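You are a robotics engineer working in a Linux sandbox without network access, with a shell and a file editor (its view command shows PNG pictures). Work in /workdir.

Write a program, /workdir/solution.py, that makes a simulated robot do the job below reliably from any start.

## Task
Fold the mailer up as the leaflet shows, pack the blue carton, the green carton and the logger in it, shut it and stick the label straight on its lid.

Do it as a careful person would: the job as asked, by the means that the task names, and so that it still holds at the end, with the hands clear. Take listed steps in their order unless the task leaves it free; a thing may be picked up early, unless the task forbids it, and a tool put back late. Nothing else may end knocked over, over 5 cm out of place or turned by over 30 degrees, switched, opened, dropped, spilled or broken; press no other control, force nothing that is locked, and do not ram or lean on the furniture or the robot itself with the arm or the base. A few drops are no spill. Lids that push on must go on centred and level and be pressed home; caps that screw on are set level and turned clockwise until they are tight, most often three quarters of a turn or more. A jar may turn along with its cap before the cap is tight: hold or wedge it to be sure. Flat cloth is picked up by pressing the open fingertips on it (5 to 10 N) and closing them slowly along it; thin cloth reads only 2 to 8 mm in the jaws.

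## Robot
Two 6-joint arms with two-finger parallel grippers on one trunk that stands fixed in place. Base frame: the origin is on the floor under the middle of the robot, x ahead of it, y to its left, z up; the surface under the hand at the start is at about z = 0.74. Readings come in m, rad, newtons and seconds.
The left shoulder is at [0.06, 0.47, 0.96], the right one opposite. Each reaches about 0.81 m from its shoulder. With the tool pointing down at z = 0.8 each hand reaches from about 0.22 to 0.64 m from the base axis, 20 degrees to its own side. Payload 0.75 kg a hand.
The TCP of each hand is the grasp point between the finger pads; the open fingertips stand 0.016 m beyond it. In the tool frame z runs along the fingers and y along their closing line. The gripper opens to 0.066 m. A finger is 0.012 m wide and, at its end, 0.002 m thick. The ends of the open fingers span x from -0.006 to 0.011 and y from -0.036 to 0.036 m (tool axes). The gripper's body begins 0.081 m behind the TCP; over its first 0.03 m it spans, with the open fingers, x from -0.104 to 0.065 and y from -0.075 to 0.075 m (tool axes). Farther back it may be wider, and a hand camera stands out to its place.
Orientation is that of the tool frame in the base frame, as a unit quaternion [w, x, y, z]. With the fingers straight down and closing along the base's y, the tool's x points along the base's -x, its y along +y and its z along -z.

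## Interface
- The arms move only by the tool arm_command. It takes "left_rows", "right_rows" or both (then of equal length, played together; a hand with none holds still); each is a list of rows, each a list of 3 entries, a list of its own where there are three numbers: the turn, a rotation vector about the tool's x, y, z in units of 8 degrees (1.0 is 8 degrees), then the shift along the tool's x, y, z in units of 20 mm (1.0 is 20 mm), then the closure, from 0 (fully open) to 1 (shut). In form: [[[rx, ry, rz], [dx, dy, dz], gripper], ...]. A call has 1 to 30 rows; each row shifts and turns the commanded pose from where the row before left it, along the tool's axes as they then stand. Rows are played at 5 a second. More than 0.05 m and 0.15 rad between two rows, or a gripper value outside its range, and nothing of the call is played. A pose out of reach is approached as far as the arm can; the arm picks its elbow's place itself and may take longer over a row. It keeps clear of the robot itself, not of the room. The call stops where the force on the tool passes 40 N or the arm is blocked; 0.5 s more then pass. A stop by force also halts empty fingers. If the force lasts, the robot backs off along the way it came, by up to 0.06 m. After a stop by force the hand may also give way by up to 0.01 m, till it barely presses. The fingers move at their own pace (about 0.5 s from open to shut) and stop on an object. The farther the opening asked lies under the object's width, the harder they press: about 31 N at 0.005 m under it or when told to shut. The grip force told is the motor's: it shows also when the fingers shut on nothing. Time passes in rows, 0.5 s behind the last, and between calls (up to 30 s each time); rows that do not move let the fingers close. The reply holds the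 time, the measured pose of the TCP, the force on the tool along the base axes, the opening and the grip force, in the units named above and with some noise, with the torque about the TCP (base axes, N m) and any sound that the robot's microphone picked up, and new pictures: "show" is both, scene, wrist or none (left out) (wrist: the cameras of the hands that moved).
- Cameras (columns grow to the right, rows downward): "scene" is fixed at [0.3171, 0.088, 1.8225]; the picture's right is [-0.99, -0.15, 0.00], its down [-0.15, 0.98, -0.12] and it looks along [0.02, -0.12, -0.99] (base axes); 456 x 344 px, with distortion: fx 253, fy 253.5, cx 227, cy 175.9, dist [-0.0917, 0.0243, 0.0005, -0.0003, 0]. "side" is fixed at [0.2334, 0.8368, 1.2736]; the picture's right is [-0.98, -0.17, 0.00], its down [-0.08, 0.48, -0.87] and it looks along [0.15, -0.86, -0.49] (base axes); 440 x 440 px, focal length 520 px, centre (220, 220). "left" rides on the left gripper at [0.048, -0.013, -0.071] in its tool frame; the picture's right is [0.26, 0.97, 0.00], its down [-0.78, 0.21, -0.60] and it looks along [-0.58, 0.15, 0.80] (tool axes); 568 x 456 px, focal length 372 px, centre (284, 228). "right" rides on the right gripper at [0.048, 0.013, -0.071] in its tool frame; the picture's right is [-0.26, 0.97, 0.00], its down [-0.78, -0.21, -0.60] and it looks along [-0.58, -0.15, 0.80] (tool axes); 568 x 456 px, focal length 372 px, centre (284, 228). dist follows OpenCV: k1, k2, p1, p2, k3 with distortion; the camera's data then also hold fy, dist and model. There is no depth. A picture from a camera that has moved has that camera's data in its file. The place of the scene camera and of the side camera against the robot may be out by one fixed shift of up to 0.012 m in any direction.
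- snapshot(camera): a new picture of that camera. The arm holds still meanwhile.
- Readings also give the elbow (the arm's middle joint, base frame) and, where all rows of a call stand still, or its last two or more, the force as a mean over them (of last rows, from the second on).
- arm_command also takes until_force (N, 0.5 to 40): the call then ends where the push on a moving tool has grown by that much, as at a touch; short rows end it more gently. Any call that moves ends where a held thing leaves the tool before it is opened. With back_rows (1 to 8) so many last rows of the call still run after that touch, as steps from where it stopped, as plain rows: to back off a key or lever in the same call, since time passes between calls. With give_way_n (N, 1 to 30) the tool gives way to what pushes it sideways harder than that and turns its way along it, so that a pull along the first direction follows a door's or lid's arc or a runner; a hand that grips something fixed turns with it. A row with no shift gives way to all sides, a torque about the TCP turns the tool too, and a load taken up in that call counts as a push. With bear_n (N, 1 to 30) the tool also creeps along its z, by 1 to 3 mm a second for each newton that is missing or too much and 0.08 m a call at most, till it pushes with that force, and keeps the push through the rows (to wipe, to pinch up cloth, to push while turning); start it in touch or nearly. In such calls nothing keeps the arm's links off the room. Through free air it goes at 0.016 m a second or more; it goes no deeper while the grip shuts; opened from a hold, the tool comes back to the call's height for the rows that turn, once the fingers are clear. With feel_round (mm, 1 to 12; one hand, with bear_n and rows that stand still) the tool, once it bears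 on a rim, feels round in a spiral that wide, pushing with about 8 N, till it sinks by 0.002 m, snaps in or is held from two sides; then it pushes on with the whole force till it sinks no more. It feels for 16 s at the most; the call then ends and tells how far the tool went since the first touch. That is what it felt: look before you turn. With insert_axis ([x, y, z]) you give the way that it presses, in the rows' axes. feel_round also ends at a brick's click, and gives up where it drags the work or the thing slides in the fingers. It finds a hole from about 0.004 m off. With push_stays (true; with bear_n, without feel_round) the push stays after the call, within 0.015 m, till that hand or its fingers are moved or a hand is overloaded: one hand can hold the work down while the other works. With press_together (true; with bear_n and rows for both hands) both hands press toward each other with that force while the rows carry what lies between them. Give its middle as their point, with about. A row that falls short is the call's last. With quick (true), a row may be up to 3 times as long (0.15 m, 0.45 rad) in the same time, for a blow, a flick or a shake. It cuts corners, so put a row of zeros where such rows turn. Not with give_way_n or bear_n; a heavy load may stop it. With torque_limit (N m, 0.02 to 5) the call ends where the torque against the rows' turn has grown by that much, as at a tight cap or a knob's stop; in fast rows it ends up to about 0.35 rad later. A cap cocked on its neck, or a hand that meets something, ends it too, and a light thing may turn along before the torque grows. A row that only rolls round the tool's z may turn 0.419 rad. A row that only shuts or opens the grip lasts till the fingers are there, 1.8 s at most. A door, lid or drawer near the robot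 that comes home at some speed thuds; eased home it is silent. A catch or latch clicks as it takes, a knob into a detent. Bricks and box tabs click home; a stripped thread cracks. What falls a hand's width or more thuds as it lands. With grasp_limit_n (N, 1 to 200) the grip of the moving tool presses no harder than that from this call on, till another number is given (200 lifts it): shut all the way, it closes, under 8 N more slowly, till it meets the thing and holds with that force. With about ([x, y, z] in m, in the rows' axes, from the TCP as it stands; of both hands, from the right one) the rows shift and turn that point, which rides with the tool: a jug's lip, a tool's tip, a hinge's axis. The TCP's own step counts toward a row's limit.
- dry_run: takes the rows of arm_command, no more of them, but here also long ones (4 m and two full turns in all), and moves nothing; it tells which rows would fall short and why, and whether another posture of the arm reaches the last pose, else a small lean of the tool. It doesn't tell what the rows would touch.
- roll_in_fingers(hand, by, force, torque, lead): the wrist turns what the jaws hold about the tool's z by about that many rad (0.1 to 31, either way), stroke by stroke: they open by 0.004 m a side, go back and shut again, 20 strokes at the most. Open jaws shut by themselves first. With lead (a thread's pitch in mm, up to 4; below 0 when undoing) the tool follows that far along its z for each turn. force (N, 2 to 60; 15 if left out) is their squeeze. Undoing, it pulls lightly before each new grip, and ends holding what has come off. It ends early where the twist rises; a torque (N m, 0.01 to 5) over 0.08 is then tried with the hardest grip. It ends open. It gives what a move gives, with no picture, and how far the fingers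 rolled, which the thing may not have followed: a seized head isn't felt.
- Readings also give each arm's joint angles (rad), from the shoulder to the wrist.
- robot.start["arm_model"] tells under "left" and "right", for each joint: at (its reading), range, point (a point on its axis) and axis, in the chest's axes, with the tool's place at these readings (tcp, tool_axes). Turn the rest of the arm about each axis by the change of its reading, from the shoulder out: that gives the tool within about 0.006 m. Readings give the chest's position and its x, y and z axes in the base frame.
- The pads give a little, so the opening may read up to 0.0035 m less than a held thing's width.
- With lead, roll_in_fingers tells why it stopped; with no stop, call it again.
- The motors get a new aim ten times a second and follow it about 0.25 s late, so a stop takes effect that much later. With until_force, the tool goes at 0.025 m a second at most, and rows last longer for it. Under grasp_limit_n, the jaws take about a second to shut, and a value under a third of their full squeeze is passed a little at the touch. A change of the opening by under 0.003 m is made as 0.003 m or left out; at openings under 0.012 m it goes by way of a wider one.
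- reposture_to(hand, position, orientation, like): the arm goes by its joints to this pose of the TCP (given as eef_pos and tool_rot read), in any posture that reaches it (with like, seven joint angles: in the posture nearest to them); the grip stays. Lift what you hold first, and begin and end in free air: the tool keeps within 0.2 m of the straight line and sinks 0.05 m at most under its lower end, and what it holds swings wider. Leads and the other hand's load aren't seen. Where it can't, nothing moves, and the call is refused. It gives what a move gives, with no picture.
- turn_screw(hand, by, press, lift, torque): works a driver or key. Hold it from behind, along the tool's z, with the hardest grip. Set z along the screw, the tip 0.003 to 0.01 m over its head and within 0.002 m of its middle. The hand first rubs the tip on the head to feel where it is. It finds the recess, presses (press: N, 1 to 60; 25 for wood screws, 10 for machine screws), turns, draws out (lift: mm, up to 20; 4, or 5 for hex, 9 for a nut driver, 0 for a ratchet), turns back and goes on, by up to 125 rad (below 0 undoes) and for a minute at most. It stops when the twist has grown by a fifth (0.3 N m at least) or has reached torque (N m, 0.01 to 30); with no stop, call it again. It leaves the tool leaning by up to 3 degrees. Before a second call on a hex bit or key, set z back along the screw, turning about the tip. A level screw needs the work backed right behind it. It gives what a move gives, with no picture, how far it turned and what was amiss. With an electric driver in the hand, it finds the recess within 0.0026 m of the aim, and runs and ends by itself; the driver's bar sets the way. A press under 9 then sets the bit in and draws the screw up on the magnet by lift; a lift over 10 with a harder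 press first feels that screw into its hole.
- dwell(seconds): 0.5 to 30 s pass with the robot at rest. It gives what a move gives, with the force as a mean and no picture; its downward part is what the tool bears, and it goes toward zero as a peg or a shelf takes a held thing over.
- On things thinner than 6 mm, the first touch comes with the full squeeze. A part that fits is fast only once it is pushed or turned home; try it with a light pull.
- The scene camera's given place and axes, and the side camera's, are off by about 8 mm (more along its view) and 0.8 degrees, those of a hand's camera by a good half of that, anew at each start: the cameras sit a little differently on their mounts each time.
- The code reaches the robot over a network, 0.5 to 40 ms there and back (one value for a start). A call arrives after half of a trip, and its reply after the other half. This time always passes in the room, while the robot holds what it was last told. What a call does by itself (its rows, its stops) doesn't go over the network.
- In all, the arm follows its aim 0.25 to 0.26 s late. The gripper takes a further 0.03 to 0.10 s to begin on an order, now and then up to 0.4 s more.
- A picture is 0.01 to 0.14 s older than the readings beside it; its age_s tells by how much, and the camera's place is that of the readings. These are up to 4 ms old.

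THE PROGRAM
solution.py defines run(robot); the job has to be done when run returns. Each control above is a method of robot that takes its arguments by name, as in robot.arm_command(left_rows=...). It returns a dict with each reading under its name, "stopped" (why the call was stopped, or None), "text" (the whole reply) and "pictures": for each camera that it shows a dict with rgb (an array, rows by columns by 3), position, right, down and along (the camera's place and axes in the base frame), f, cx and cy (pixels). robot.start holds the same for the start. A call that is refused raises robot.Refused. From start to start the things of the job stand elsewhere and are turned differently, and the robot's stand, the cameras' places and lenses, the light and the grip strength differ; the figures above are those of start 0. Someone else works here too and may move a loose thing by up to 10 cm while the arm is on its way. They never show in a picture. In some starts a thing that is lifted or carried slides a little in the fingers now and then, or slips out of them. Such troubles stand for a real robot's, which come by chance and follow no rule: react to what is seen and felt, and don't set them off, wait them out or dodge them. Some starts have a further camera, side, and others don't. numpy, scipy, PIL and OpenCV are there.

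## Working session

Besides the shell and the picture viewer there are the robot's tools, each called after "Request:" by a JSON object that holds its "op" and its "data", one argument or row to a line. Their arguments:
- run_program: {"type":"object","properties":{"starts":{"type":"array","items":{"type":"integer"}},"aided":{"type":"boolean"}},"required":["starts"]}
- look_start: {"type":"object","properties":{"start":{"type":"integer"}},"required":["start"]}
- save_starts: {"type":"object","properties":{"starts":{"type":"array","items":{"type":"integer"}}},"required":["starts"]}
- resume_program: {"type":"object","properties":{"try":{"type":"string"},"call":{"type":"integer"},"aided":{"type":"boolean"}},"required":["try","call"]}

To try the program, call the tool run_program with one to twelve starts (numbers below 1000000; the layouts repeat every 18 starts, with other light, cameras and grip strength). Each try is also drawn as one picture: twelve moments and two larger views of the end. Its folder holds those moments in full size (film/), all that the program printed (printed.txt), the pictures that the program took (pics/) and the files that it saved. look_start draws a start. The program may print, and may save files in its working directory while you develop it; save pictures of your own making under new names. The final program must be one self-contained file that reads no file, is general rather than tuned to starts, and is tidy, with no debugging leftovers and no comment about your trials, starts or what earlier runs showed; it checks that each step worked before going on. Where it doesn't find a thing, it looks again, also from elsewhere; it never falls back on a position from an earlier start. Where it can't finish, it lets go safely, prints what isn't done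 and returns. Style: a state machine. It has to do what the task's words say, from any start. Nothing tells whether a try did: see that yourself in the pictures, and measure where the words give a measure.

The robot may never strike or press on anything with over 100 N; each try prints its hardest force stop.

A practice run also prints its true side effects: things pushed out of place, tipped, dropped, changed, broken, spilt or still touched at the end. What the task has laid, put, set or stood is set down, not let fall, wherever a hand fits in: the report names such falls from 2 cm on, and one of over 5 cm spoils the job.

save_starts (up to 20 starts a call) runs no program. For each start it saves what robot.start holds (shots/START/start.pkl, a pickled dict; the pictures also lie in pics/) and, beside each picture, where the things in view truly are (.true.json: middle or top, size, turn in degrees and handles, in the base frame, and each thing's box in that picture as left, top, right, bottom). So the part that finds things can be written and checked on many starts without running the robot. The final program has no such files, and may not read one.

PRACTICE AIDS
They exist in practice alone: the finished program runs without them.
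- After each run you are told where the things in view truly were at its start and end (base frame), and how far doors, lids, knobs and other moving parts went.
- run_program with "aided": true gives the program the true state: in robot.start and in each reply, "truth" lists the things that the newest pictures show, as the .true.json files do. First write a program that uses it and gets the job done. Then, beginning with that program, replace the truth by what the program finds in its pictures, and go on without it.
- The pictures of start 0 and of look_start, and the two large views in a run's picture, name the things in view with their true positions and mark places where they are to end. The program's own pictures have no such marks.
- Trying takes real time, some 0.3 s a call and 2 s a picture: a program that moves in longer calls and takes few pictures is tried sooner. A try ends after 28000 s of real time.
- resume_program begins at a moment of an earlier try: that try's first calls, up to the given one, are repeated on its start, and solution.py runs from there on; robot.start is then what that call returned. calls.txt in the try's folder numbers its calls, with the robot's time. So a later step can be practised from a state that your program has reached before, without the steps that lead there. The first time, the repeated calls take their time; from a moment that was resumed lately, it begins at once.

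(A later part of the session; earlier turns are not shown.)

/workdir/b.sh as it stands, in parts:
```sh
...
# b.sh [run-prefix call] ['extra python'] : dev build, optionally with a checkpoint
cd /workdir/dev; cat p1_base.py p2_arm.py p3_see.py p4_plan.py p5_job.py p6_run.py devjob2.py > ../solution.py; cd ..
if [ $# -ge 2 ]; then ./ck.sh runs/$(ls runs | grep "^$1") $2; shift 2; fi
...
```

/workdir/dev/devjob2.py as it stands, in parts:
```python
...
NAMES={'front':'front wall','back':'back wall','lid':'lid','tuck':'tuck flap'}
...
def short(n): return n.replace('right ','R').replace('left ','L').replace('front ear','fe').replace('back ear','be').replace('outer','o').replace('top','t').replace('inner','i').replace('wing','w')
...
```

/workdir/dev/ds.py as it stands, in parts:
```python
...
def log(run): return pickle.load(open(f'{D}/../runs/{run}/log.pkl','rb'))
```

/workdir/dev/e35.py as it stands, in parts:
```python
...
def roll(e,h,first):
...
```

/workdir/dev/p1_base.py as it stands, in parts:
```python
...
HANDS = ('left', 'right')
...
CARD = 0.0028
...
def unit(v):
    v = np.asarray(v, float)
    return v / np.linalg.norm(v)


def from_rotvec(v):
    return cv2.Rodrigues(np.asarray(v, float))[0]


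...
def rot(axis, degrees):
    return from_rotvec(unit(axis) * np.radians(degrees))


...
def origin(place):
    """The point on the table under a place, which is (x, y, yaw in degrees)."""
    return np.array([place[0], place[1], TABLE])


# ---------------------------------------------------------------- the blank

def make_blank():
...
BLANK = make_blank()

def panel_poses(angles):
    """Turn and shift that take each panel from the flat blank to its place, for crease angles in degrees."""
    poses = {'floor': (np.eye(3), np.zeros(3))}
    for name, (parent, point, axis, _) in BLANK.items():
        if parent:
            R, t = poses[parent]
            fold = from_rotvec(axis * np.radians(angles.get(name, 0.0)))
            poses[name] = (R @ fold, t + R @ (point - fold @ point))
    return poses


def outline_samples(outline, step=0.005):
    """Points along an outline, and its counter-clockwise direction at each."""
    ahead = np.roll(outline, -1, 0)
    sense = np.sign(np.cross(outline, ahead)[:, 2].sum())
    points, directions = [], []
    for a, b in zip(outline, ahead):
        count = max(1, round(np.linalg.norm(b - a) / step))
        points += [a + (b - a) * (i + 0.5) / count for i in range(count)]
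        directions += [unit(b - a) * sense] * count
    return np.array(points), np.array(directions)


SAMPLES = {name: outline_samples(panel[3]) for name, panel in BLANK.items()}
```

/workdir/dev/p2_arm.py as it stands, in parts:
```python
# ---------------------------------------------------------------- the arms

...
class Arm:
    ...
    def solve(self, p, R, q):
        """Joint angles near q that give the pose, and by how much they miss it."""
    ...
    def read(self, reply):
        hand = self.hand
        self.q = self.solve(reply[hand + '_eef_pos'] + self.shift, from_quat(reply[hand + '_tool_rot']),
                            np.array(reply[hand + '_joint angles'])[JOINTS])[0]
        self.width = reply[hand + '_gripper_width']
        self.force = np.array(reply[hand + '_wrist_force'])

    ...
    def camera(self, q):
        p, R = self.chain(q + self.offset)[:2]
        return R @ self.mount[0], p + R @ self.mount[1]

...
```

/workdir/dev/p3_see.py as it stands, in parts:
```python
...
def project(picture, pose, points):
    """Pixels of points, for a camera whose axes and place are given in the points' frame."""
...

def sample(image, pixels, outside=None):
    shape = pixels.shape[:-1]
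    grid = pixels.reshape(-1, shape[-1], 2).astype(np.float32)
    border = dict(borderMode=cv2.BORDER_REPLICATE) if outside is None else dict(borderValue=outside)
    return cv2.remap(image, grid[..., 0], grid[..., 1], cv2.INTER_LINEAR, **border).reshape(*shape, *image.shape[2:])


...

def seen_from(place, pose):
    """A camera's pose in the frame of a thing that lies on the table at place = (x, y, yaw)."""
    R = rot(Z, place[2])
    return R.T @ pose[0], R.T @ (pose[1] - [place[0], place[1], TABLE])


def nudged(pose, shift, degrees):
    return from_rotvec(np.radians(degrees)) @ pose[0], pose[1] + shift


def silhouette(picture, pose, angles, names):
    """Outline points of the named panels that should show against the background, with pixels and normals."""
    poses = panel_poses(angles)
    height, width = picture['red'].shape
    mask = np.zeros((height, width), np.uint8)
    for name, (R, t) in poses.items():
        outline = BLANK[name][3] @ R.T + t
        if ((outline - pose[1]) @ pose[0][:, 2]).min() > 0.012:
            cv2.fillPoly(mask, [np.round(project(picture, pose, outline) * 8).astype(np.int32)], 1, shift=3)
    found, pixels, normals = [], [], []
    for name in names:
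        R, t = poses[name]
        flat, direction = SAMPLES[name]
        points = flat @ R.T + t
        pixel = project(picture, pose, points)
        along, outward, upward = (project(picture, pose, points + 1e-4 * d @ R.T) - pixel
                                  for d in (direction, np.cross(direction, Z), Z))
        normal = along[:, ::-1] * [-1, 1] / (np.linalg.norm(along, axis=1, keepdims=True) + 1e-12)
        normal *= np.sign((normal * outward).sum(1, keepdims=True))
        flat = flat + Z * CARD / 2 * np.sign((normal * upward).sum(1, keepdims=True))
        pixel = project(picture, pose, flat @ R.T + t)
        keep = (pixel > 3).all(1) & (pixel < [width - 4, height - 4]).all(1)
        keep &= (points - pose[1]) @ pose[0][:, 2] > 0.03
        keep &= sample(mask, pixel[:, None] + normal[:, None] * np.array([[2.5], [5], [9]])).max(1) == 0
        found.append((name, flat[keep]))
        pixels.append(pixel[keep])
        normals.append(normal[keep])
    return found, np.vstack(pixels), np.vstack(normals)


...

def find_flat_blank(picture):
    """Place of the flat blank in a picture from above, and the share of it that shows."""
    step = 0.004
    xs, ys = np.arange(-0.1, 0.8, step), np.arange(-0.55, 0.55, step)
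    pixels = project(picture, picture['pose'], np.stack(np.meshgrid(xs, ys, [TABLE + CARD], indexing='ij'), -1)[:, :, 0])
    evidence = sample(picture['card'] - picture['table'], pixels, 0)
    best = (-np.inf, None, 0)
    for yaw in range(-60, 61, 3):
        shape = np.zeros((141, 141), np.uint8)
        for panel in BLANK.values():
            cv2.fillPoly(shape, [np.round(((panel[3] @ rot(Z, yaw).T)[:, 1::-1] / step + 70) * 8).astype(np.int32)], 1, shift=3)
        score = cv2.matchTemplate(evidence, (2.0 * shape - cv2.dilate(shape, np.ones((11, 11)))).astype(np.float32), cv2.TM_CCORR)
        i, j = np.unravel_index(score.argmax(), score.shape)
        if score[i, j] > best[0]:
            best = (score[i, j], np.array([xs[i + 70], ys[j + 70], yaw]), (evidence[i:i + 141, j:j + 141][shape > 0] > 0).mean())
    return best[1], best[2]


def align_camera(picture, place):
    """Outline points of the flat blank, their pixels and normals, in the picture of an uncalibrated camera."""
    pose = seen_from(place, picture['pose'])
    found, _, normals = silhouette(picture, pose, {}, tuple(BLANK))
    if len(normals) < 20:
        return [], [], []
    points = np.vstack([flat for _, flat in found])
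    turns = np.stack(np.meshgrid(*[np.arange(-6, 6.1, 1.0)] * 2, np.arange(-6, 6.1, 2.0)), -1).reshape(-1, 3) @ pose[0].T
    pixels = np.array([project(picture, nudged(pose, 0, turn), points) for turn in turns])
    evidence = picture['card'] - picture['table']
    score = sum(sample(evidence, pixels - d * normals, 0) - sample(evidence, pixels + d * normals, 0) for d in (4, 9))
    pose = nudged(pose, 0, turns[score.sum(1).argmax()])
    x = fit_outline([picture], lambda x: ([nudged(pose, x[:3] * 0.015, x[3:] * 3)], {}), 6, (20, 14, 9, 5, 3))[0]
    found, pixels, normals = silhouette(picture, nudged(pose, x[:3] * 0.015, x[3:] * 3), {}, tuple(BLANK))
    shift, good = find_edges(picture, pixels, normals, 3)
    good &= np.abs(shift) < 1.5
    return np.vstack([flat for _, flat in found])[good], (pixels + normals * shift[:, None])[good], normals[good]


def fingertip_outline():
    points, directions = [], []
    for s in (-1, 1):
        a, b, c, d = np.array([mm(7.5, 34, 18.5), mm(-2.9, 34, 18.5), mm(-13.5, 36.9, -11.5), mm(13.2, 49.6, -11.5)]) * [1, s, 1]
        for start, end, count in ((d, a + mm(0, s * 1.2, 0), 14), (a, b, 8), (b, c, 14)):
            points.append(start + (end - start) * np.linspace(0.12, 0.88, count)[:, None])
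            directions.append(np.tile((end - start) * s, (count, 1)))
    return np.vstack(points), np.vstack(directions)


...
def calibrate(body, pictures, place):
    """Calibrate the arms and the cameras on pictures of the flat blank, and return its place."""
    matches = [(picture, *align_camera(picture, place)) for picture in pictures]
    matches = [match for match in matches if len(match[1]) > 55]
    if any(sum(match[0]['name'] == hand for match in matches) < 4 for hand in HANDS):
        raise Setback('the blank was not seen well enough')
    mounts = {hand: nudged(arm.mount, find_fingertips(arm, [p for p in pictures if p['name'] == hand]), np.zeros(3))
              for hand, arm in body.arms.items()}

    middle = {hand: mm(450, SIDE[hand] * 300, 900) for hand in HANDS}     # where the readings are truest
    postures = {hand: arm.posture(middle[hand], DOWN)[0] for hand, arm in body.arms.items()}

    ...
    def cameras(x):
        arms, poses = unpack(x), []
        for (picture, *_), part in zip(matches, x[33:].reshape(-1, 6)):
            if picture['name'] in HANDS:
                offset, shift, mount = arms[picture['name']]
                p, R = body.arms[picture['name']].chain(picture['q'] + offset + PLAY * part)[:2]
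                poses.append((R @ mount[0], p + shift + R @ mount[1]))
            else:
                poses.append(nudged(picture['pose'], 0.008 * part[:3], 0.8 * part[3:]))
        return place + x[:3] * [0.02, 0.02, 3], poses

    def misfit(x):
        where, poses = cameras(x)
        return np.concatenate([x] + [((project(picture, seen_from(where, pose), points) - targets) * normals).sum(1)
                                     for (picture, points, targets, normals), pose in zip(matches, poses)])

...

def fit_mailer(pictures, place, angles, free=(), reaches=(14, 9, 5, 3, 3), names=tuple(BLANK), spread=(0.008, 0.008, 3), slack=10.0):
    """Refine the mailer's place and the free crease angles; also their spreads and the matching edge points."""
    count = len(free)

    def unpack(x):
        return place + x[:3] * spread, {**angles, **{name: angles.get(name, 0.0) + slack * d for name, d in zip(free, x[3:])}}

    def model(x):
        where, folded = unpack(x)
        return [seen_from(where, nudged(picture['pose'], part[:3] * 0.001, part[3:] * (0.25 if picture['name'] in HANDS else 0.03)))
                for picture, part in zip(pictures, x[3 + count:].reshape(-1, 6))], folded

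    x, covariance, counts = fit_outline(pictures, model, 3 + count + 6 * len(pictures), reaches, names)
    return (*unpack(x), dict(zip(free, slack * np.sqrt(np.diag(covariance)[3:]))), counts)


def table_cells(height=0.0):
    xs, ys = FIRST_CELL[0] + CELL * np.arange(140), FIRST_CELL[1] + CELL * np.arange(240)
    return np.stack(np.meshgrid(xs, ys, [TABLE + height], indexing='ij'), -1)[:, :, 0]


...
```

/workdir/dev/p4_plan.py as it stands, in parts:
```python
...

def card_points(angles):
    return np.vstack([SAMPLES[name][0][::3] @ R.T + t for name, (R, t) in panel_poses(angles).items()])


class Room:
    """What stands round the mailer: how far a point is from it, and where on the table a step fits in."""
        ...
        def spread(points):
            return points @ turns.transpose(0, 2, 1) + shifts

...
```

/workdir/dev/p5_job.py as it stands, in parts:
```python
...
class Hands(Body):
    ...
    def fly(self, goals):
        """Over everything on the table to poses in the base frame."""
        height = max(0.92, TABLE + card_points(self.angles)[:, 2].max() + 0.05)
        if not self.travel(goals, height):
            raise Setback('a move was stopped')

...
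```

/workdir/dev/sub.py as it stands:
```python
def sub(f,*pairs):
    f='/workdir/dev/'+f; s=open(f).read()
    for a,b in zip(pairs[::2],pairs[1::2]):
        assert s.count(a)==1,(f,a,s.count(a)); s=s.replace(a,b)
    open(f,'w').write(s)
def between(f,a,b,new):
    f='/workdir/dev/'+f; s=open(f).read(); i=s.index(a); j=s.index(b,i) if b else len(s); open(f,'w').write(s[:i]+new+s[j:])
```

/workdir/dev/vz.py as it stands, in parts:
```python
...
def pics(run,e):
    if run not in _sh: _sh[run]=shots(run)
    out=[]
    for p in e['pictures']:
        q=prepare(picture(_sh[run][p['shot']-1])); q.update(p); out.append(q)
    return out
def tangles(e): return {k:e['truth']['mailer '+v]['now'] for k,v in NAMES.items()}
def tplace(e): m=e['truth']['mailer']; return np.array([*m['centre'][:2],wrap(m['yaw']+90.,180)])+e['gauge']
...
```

```bash
cd /workdir/dev; python3 - <<'E'
exec(open('sub.py').read())
between('p1_base.py','def panel_poses(angles):','# ---------------------------------------------------------------- the arms' if False else None,'''def panel_poses(angles):
    """Turn and shift that take each panel from the flat blank to its place, for crease angles in degrees."""
    poses = {'floor': (np.eye(3), np.zeros(3))}
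    for name, (parent, point, axis, _) in BLANK.items():
        if parent:
            R, t = poses[parent]
            fold = from_rotvec(axis * np.radians(angles.get(name, 0.0)))
            poses[name] = (R @ fold, t + R @ (point - fold @ point))
    return poses


def owner(points):
    """The number of the panel that covers each point of the flat blank, or -1."""
    return sample(OWNERS, (points[..., None, :2] + 0.3) * 2000, -1, cv2.INTER_NEAREST)[..., 0]


def make_edges(step=0.005):
    """A map of the flat blank, and points round each panel: its number, place, outward direction, and whether it is a cut."""
    owners, edges = np.full((1200, 1200), -1, np.float32), []
    for k, (_, _, _, outline) in enumerate(BLANK.values()):
        cv2.fillPoly(owners, [np.round((outline[:, :2] + 0.3) * 2000).astype(np.int32)], k)
        ahead = np.roll(outline, -1, 0)
        sense = np.sign(np.cross(outline, ahead)[:, 2].sum())
        for a, b in zip(outline, ahead):
            count = max(1, round(np.linalg.norm(b - a) / step))
            edges += [(k, a + (b - a) * (i + 0.5) / count, np.cross(unit(b - a), Z) * sense) for i in range(count)]
    return owners, *map(np.array, zip(*edges))


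OWNERS, EDGE_PANELS, EDGE_POINTS, EDGE_OUTWARD = make_edges()
EDGE_CUT = owner(EDGE_POINTS + 0.0009 * EDGE_OUTWARD) < 0


def folded(angles, panels=EDGE_PANELS, points=EDGE_POINTS):
    """Where points of the flat blank are on the folded mailer."""
    R, t = map(np.array, zip(*panel_poses(angles).values()))
    return (R[panels] @ points[..., None])[..., 0] + t[panels]


''')
sub('p1_base.py','''# ---------------------------------------------------------------- the blank
''','''def sample(image, pixels, outside=None, interpolation=cv2.INTER_LINEAR):
    shape = pixels.shape[:-1]
    grid = pixels.reshape(-1, shape[-1], 2).astype(np.float32)
    border = dict(borderMode=cv2.BORDER_REPLICATE) if outside is None else dict(borderValue=outside)
    return cv2.remap(image, grid[..., 0], grid[..., 1], interpolation, **border).reshape(*shape, *image.shape[2:])


# ---------------------------------------------------------------- the blank
''')
between('p3_see.py','def sample(image','def seen_from','''def paint(picture, outlines):
    """A mask of the picture's size that is 1 inside any of the outlines, which are in pixels."""
    mask = np.zeros(picture['red'].shape, np.uint8)
    for outline in outlines:
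        cv2.fillPoly(mask, [np.round(np.clip(outline, -4000, 4000) * 8).astype(np.int32)], 1, shift=3)
    return mask


def prepare(picture):
    """Add the smoothed colours, the masks of the card, the table top and all else that is bright, and the cut edges."""
    smooth = cv2.GaussianBlur(picture['rgb'].astype(np.float32), (0, 0), 0.8)
    r, g, b = cv2.split(smooth)
    greenish = (g - r) / (g + r + 8)
    card = (greenish > 0.14) & (b > 0.5 * g) & (b < 1.15 * g)
    table = (g > 70) & (g > 0.93 * r) & (greenish < 0.14) & (b < 0.85 * g)
    bare = (g > 0.55 * np.percentile(g, 90)) & (greenish < 0.12)
    ridge = cv2.morphologyEx(-greenish, cv2.MORPH_TOPHAT, np.ones((7, 7)))
    return dict(picture, smooth=smooth, red=r, card=card.astype(np.float32), table=table.astype(np.float32),
                bare=bare.astype(np.float32), ridge=ridge, near_ridge=np.clip(cv2.dilate(ridge, np.ones((3, 3))) / 0.1 - 0.9, -0.4, 0.6))


''')
between('p3_see.py','def silhouette(','def find_flat_blank','''Edges = namedtuple('Edges', 'panels flat pixels normals cut')


def hidden(points, eye, angles):
    """Which points lie behind a panel."""
    R, t = map(np.array, zip(*panel_poses(angles).values()))
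    a, b = (eye - t[:, None]) @ R, (points - t[:, None]) @ R
    share = (a[..., 2] - CARD / 2) / (a[..., 2] - b[..., 2] + 1e-9)
    crossed = owner(a + np.clip(share, 0, 1)[..., None] * (b - a)) == np.arange(len(R))[:, None]
    return (crossed & (share > 0) & (np.abs(b[..., 2] - CARD / 2) > 0.001) & (share < 1)).any(0)


def edges_in_view(picture, pose, angles):
    """The mailer's mask in a picture, and the points on its silhouette and on the cut edges that show inside it."""
    steps = np.array([0 * EDGE_OUTWARD, EDGE_OUTWARD, np.cross(Z, EDGE_OUTWARD), 0 * EDGE_OUTWARD + Z])
    points = folded(angles, points=EDGE_POINTS + 1e-4 * steps)
    pixels = project(picture, pose, points)
    (outward, along, upward), pixels = (pixels[1:] - pixels[0]) * CARD / 1e-4, pixels[0]
    mask = paint(picture, np.split(pixels, np.flatnonzero(np.diff(EDGE_PANELS)) + 1))
    normals = along[:, ::-1] * [-1, 1] / (np.linalg.norm(along, axis=1, keepdims=True) + 1e-12)
    normals *= np.sign((normals * outward).sum(1, keepdims=True))
    thickness = (normals * upward).sum(1)
    shown = (pixels > 4).all(1) & (pixels < np.array(mask.shape[::-1]) - 5).all(1) & ((points[0] - pose[1]) @ pose[0][:, 2] > 0.03)
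    outer = sample(mask, pixels[:, None] + normals[:, None] * np.array([[3], [5], [9]])).max(1) == 0
    cut = EDGE_CUT & ~outer & (np.abs(thickness) > 0.9) & (((points[1] - points[0]) * (pose[1] - points[0])).sum(1) > 0)
    keep = shown & (outer | cut & ~hidden(points[0], pose[1], angles))
    face = 0.5 * (np.sign(thickness) * outer)[:, None]
    return mask, Edges(*(part[keep] for part in (EDGE_PANELS, EDGE_POINTS + CARD * face * Z, pixels + face * upward, normals, cut)))


def find_edges(picture, edges, reach):
    """Distance along each normal to the step from card to background, or to the cut edge, and whether there is one."""
    if not len(edges.cut):
        return np.zeros(0), np.zeros(0, bool)
    offsets = np.arange(-reach - 8, reach + 8.1, 0.5)
    lines = edges.pixels[:, None] + edges.normals[:, None] * offsets[:, None]
    red, card, ridge, ground = (sample(image, lines) for image in (
        picture['red'], picture['card'], picture['ridge'], picture['table'] + picture['bare']))
    k = np.arange(16, len(offsets) - 16)
    rise = (red[:, k + 2] - red[:, k - 2]) / (red[:, k + 2] + red[:, k - 2] + 200)
    inside = np.maximum.reduce([card[:, k - 6], card[:, k - 11], card[:, k - 16]]) > 0.5
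    beyond = np.maximum(card[:, k + 8], card[:, k + 14]) > 0.5
    cut = edges.cut[:, None]
    response = np.where(cut, (ridge[:, k - 2] + ridge[:, k] + ridge[:, k + 2]) / 3, rise)
    valid = inside & np.where(cut, beyond & (response > 0.06), (ground[:, k + 6] > 0.5) & (rise > 0.03))
    score = response * valid * (1 - 0.5 * (offsets[k] / (reach + 1)) ** 2)
    i, j = np.arange(len(lines)), np.clip(score.argmax(1), 1, len(k) - 2)
    a, b, c = response[i, j - 1], response[i, j], response[i, j + 1]
    return offsets[k][j] + 0.5 * np.clip(0.5 * (a - c) / np.minimum(a - 2 * b + c, -1e-6), -1, 1), score[i, j] > 0


def matched_edges(picture, pose, angles, reach):
    """The edge points that are found within reach, with the pixels where they are found."""
    edges = edges_in_view(picture, pose, angles)[1]
    shift, good = find_edges(picture, edges, reach)
    return Edges(*(part[good] for part in edges._replace(pixels=edges.pixels + edges.normals * shift[:, None])))


def edge_errors(picture, pose, angles, edges):
    return ((project(picture, pose, folded(angles, edges.panels, edges.flat)) - edges.pixels) * edges.normals).sum(1)


def robust_step(misfit, x, reach):
    """One step toward the least misfit, which is in pixels; x is in units of its own expected spread."""
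    r = misfit(x)
    J = np.stack([(misfit(x + 1e-3 * e) - r) / 1e-3 for e in np.eye(len(x))], 1)
    step = np.zeros(len(x))
    for scale in (reach, reach / 2, reach / 3, reach / 4):
        weight = 1 / (1 + ((r + J @ step) / max(scale, 1.5)) ** 2) ** 2 / max(2.0, reach / 2) ** 2
        step = -np.linalg.solve(J.T @ (J * weight[:, None]) + np.eye(len(x)), J.T @ (weight * r) + x)
    return x + step


def fit_edges(pictures, model, size, reaches):
    """Fit the mailer to the pictures; model(x) gives the cameras' poses in the mailer's frame and the crease angles."""
    x = np.zeros(size)
    for reach in reaches:
        poses, angles = model(x)
        matches = [matched_edges(picture, pose, angles, reach) for picture, pose in zip(pictures, poses)]
        panels, flat = np.concatenate([edges.panels for edges in matches]), np.vstack([edges.flat for edges in matches])
        ends = np.cumsum([len(edges.cut) for edges in matches])[:-1]

        def misfit(x):
            poses, angles = model(x)
            return np.concatenate([((project(picture, pose, points) - edges.pixels) * edges.normals).sum(1) for picture, pose, edges, points
                                   in zip(pictures, poses, matches, np.split(folded(angles, panels, flat), ends))])

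        x = robust_step(misfit, x, reach)
    return x


''')
between('p3_see.py','def align_camera','def fingertip_outline','''def align_camera(picture, place):
    """The flat blank's edge points, as found in the picture of an uncalibrated camera."""
    pose = seen_from(place, picture['pose'])
    edges = edges_in_view(picture, pose, {})[1]
    if len(edges.cut) < 20:
        return edges
    turns = np.stack(np.meshgrid(*[np.arange(-6, 6.1, 1.0)] * 2, np.arange(-6, 6.1, 2.0)), -1).reshape(-1, 3) @ pose[0].T
    pixels = np.array([project(picture, nudged(pose, 0, turn), edges.flat) for turn in turns])
    evidence = picture['card'] - picture['table']
    score = sum(sample(evidence, pixels - d * edges.normals, 0) - sample(evidence, pixels + d * edges.normals, 0) for d in (4, 9))
    pose = nudged(pose, 0, turns[score.sum(1).argmax()])
    x = fit_edges([picture], lambda x: ([nudged(pose, x[:3] * 0.015, x[3:] * 3)], {}), 6, (20, 14, 9, 5, 3))
    pose = nudged(pose, x[:3] * 0.015, x[3:] * 3)
    edges = matched_edges(picture, pose, {}, 3)
    good = (np.abs(edge_errors(picture, pose, {}, edges)) < 1.5) & ~edges.cut
    return Edges(*(part[good] for part in edges))


''')
sub('p3_see.py','''    matches = [(picture, *align_camera(picture, place)) for picture in pictures]
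    matches = [match for match in matches if len(match[1]) > 55]''','''    matches = [(picture, align_camera(picture, place)) for picture in pictures]
    matches = [match for match in matches if len(match[1].cut) > 55]''',
'''[((project(picture, seen_from(where, pose), points) - targets) * normals).sum(1)
                                     for (picture, points, targets, normals), pose in zip(matches, poses)])''',
'''[((project(picture, seen_from(where, pose), edges.flat) - edges.pixels) * edges.normals).sum(1)
                                     for (picture, edges), pose in zip(matches, poses)])''',
"for (picture, *_), part","for (picture, _), part")
between('p3_see.py','def fit_mailer','def table_cells','''def fit_mailer(pictures, place, angles, slack, reaches):
    """Refine the mailer's place, the cameras' poses, and those crease angles that have some slack in degrees."""
    count = 3 + len(slack)

    def unpack(x):
        return place + x[:3] * [0.01, 0.01, 4], {**angles, **{name: angles[name] + slack[name] * d for name, d in zip(slack, x[3:])}}

    def model(x):
        where, bent = unpack(x)
        return [seen_from(where, nudged(picture['pose'], part[:3] * 0.001, part[3:] * (0.2 if picture['name'] in HANDS else 0.03)))
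                for picture, part in zip(pictures, x[count:].reshape(-1, 6))], bent

    x = fit_edges(pictures, model, count + 6 * len(pictures), reaches)
    return *unpack(x), model(x)[0]


def likeness(pictures, poses, angles):
    """How well the mailer, folded so, explains the pictures: card inside its outline, and cut edges where it has them."""
    score = 0
    for picture, pose in zip(pictures, poses):
        mask, edges = edges_in_view(picture, pose, angles)
        score += cv2.sumElems((picture['card'] - picture['bare']) * mask)[0]
        if edges.cut.any():
            score += 15 * sample(picture['near_ridge'], edges.pixels[None, edges.cut]).sum()
    return score


def mismatch(pictures, poses, angles):
    """The share of the mailer's outline that the pictures contradict."""
    wrong = right = 0
    for picture, pose in zip(pictures, poses):
        edges = edges_in_view(picture, pose, angles)[1]
        if not edges.cut.all():
            scale = 0.005 * picture['f'] / np.linalg.norm(pose[1]) + 1
            inner, outer = (sample(picture['card'] - picture['bare'], (edges.pixels + d * edges.normals)[None, ~edges.cut], 0)
                            for d in (-scale, scale))
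            wrong += ((inner < -0.5) & (outer < -0.5) | (outer > 0.5)).sum()
            right += ((inner > 0.5) & (outer < -0.5)).sum()
    return (wrong + 3) / (wrong + right + 3)


''')
sub('p4_plan.py','''def card_points(angles):
    return np.vstack([SAMPLES[name][0][::3] @ R.T + t for name, (R, t) in panel_poses(angles).items()])


''','','card_points(angles)','folded(angles)[::3]')
sub('p5_job.py','card_points(self.angles)','folded(self.angles)')
E
cat >> vz.py <<'E'
def fangles(e):
    """truth angles mended by the panels' centres"""
    a=tangles(e); pl=tplace(e); R=rot(Z,pl[2]); out=dict(a)
    for n in NAMES:
        t=e['truth']['mailer '+NAMES[n]]; c=(np.array(t['centre'])+e['gauge']-origin(pl))@R
        o=BLANK[n][3]; mid=(o.min(0)+o.max(0))/2
        def err(x): P=panel_poses({**out,n:x})[n]; return np.linalg.norm(P[0]@mid+P[1]-c)
        if 'top' in n or 'mailer '+NAMES[n] not in e['fresh']: continue
        xs=np.arange(-10,140,1.); es=[err(x) for x in xs]
        if err(out[n])>min(es)+0.0035: out[n]=xs[np.argmin(es)]
    return out
def inspects(run): return [e for e in log(run) if e['kind']=='inspect']
E
cat > t46.py <<'E'
from vz import *
import time
# fit from the (mended) truth: accuracy
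rows=[]
for s in map(int,sys.argv[1:]):
    run=f'070_start{s}'
    for e in inspects(run):
        P=pics(run,e); a=fangles(e); pl=tplace(e); t0=time.time()
        where,b,poses=fit_mailer(P,pl+[.003,-.003,1],a,{n:5. for n in a},(9,5,3,3))
        d=(where-pl)*[1000,1000,1]; rows.append([*d,*[b[n]-a[n] for n in a]])
        print(s,e['n'],(e['state'] or '')[:22],d,'mis %.2f'%mismatch(P,poses,b),'%.2fs'%(time.time()-t0),' '.join(f'{short(n)}={a[n]:.0f}{b[n]-a[n]:+.0f}' for n in a if abs(b[n]-a[n])>2.5))
r=np.array(rows); print(['x','y','yaw']+[short(n) for n in a]); print(r.mean(0)); print(r.std(0))
E
python3 t46.py 18
```

```text
18 30  [ 0.  -0.2 -0. ] mis 0.01 0.13s 
18 46 pry the left side flap [0.1 0.2 0.3] mis 0.01 0.15s 
18 61 pry the left side flap [ 0.1 -0.3  0.1] mis 0.01 0.13s 
18 77 pry the right side fla [-0.1  0.1 -0.2] mis 0.01 0.17s 
18 92 pry the right side fla [ 0.2 -0.1 -0. ] mis 0.02 0.12s 
18 110 pry the front wall [ 0.4  0.6 -0.2] mis 0.01 0.47s 
18 125 pry the front wall [-0.1  0.  -0.2] mis 0.01 0.15s 
18 140 raise the front wall [0.1 0.3 0.2] mis 0.01 0.13s 
18 151 pry the tuck flap [ 0.6  0.5 -0.4] mis 0.01 0.19s 
18 166 pry the tuck flap [ 0.3  0.4 -0. ] mis 0.01 0.16s 
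18 177 raise the back wall [0.1 1.1 0.1] mis 0.01 0.50s 
18 201 raise the back wall [-0.3  0.6  0.4] mis 0.39 0.27s tuck=-10-4 Rw=0+3
18 216 raise the back wall [ 0.2 -0.4  0.2] mis 0.04 0.24s tuck=30-10
18 227 fold the left back ear [-0.2  0.7  0.3] mis 0.01 0.17s 
18 242 fold the left back ear [-0.1  0.2  0.2] mis 0.01 0.24s tuck=-1+18
18 257 fold the left front ea [0.4 0.4 0.4] mis 0.01 0.13s 
18 268 fold the right back ea [-0.3 -0.1  0.1] mis 0.01 0.17s 
18 283 fold the right back ea [ 0.3 -0.2  0. ] mis 0.02 0.13s 
18 298 fold the right front e [-0.1  0.7 -0.1] mis 0.02 0.30s 
18 309 raise the right side w [0.6 0.4 0.2] mis 0.02 0.38s 
18 326 raise the right side w [-0.   0.1  0.2] mis 0.02 0.20s Rbe=87-8
18 337 raise the left side wa [-0.1  1.1  0.3] mis 0.02 0.15s 
18 352 raise the left side wa [-0.7  0.5  0.5] mis 0.19 0.29s Lt=1-6 Li=-10-6 Ri=15+3
18 370 roll the left inner wa [0.7 1.3 0.1] mis 0.02 0.41s back=87-4 tuck=-10+23 Lw=-10+8 Lt=78+4 Li=102+4 Rbe=96-17
18 379 lock the left side wal [0.3 0.5 0.2] mis 0.01 0.18s Lt=84+4 Li=95+4 Rbe=96-14 Rfe=86-4 Ro=43-3 Ri=15+3
18 390 roll the right inner w [-1.   1.4  0.7] mis 0.02 0.14s Lt=84+4 Li=95+4 Rbe=96-13 Ro=43-3 Ri=15+3
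18 407 roll the right inner w [-0.9  1.   0.3] mis 0.02 0.39s lid=4-4 Lbe=90-3 Lt=84+4 Li=96+4 Rbe=90-6 Rt=79+3 Ri=100+3
18 416 lock the right side wa [-0.1  0.5  0.4] mis 0.01 0.17s Lbe=90-5 Lfe=90-3 Lt=84+4 Li=96+4 Rbe=90-5 Rfe=90-5
18 427 pack the blue carton [-0.8  1.3  0.4] mis 0.01 0.33s Lbe=90-5 Lfe=90-4 Lt=84+4 Li=96+5 Rbe=90-4 Rt=85+4 Ri=94+4
18 449 pack the blue carton [-0.9  1.   0.3] mis 0.01 0.14s Lbe=90-6 Lfe=90-5 Rt=85+4 Ri=94+4
18 471 pack the green carton [-0.2  0.2 -0.2] mis 0.02 0.17s Lbe=90-5 Lfe=90-5 Lt=84+3 Li=96+4 Rbe=90-5 Rfe=90-5 Rt=85+4 Ri=94+4
18 493 pack the logger [-0.7  0.9 -0.3] mis 0.01 0.13s Lbe=90-5 Lfe=90-5 Lt=84+3 Li=96+4 Rbe=90-5 Rfe=90-5 Rt=85+4 Ri=94+4
18 510 fold the left wing in [-0.2  0.7  0.6] mis 0.01 0.14s Lbe=90-5 Lfe=90-5 Rbe=90-5 Rfe=90-3 Rt=85+3 Ri=94+4
18 521 fold the right wing in [-0.8 -0.3 -0.2] mis 0.02 0.14s Lbe=90+3 Rbe=90-5 Rfe=90-4
18 538 fold the right wing in [-0.4 -0.2  0.4] mis 0.01 0.15s Lbe=90+3 Lfe=90+3 Rbe=90-5 Rfe=90-3
18 554 bend the tuck flap [-0.2 -0.8 -0. ] mis 0.02 0.14s Lbe=90+4 Rbe=90-4
18 565 shut the lid [ 0.   0.6 -0.2] mis 0.02 0.25s Lfe=90-5 Lt=84+4 Li=96+4 Rbe=90-4 Rfe=90-4
18 581 shut the lid [-0.9  0.4  0.2] mis 0.02 0.20s lid=92-3 Lfe=90-5 Lt=84+4 Li=96+4 Rbe=90-4 Rfe=90-5
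18 610 stick the label on [-0.2  0.4  0.1] mis 0.05 0.29s lid=91-6 Lfe=90-5 Lt=84+4 Li=96+4 Rbe=90-4 Rfe=90-4
18 629 smooth the label [-0.3  1.2  0. ] mis 0.04 0.38s lid=92-4 Lfe=90-4 Lt=84+4 Li=96+4 Rbe=90-4 Rfe=90-4
['x', 'y', 'yaw', 'front', 'back', 'lid', 'tuck', 'Lbe', 'Lfe', 'Lw', 'Lo', 'Lt', 'Li', 'Rbe', 'Rfe', 'Rw', 'Ro', 'Rt', 'Ri']
[-0.1  0.4  0.1  0.3 -0.3 -0.2  0.7 -0.9 -1.3  0.4  0.1  1.1  1.3 -2.7 -1.1  0.1 -0.   0.7  1.1]
[0.4 0.5 0.3 0.5 1.  1.5 5.  2.4 2.  1.3 0.6 2.1 2.2 4.2 2.  0.7 0.7 1.5 1.7]
```

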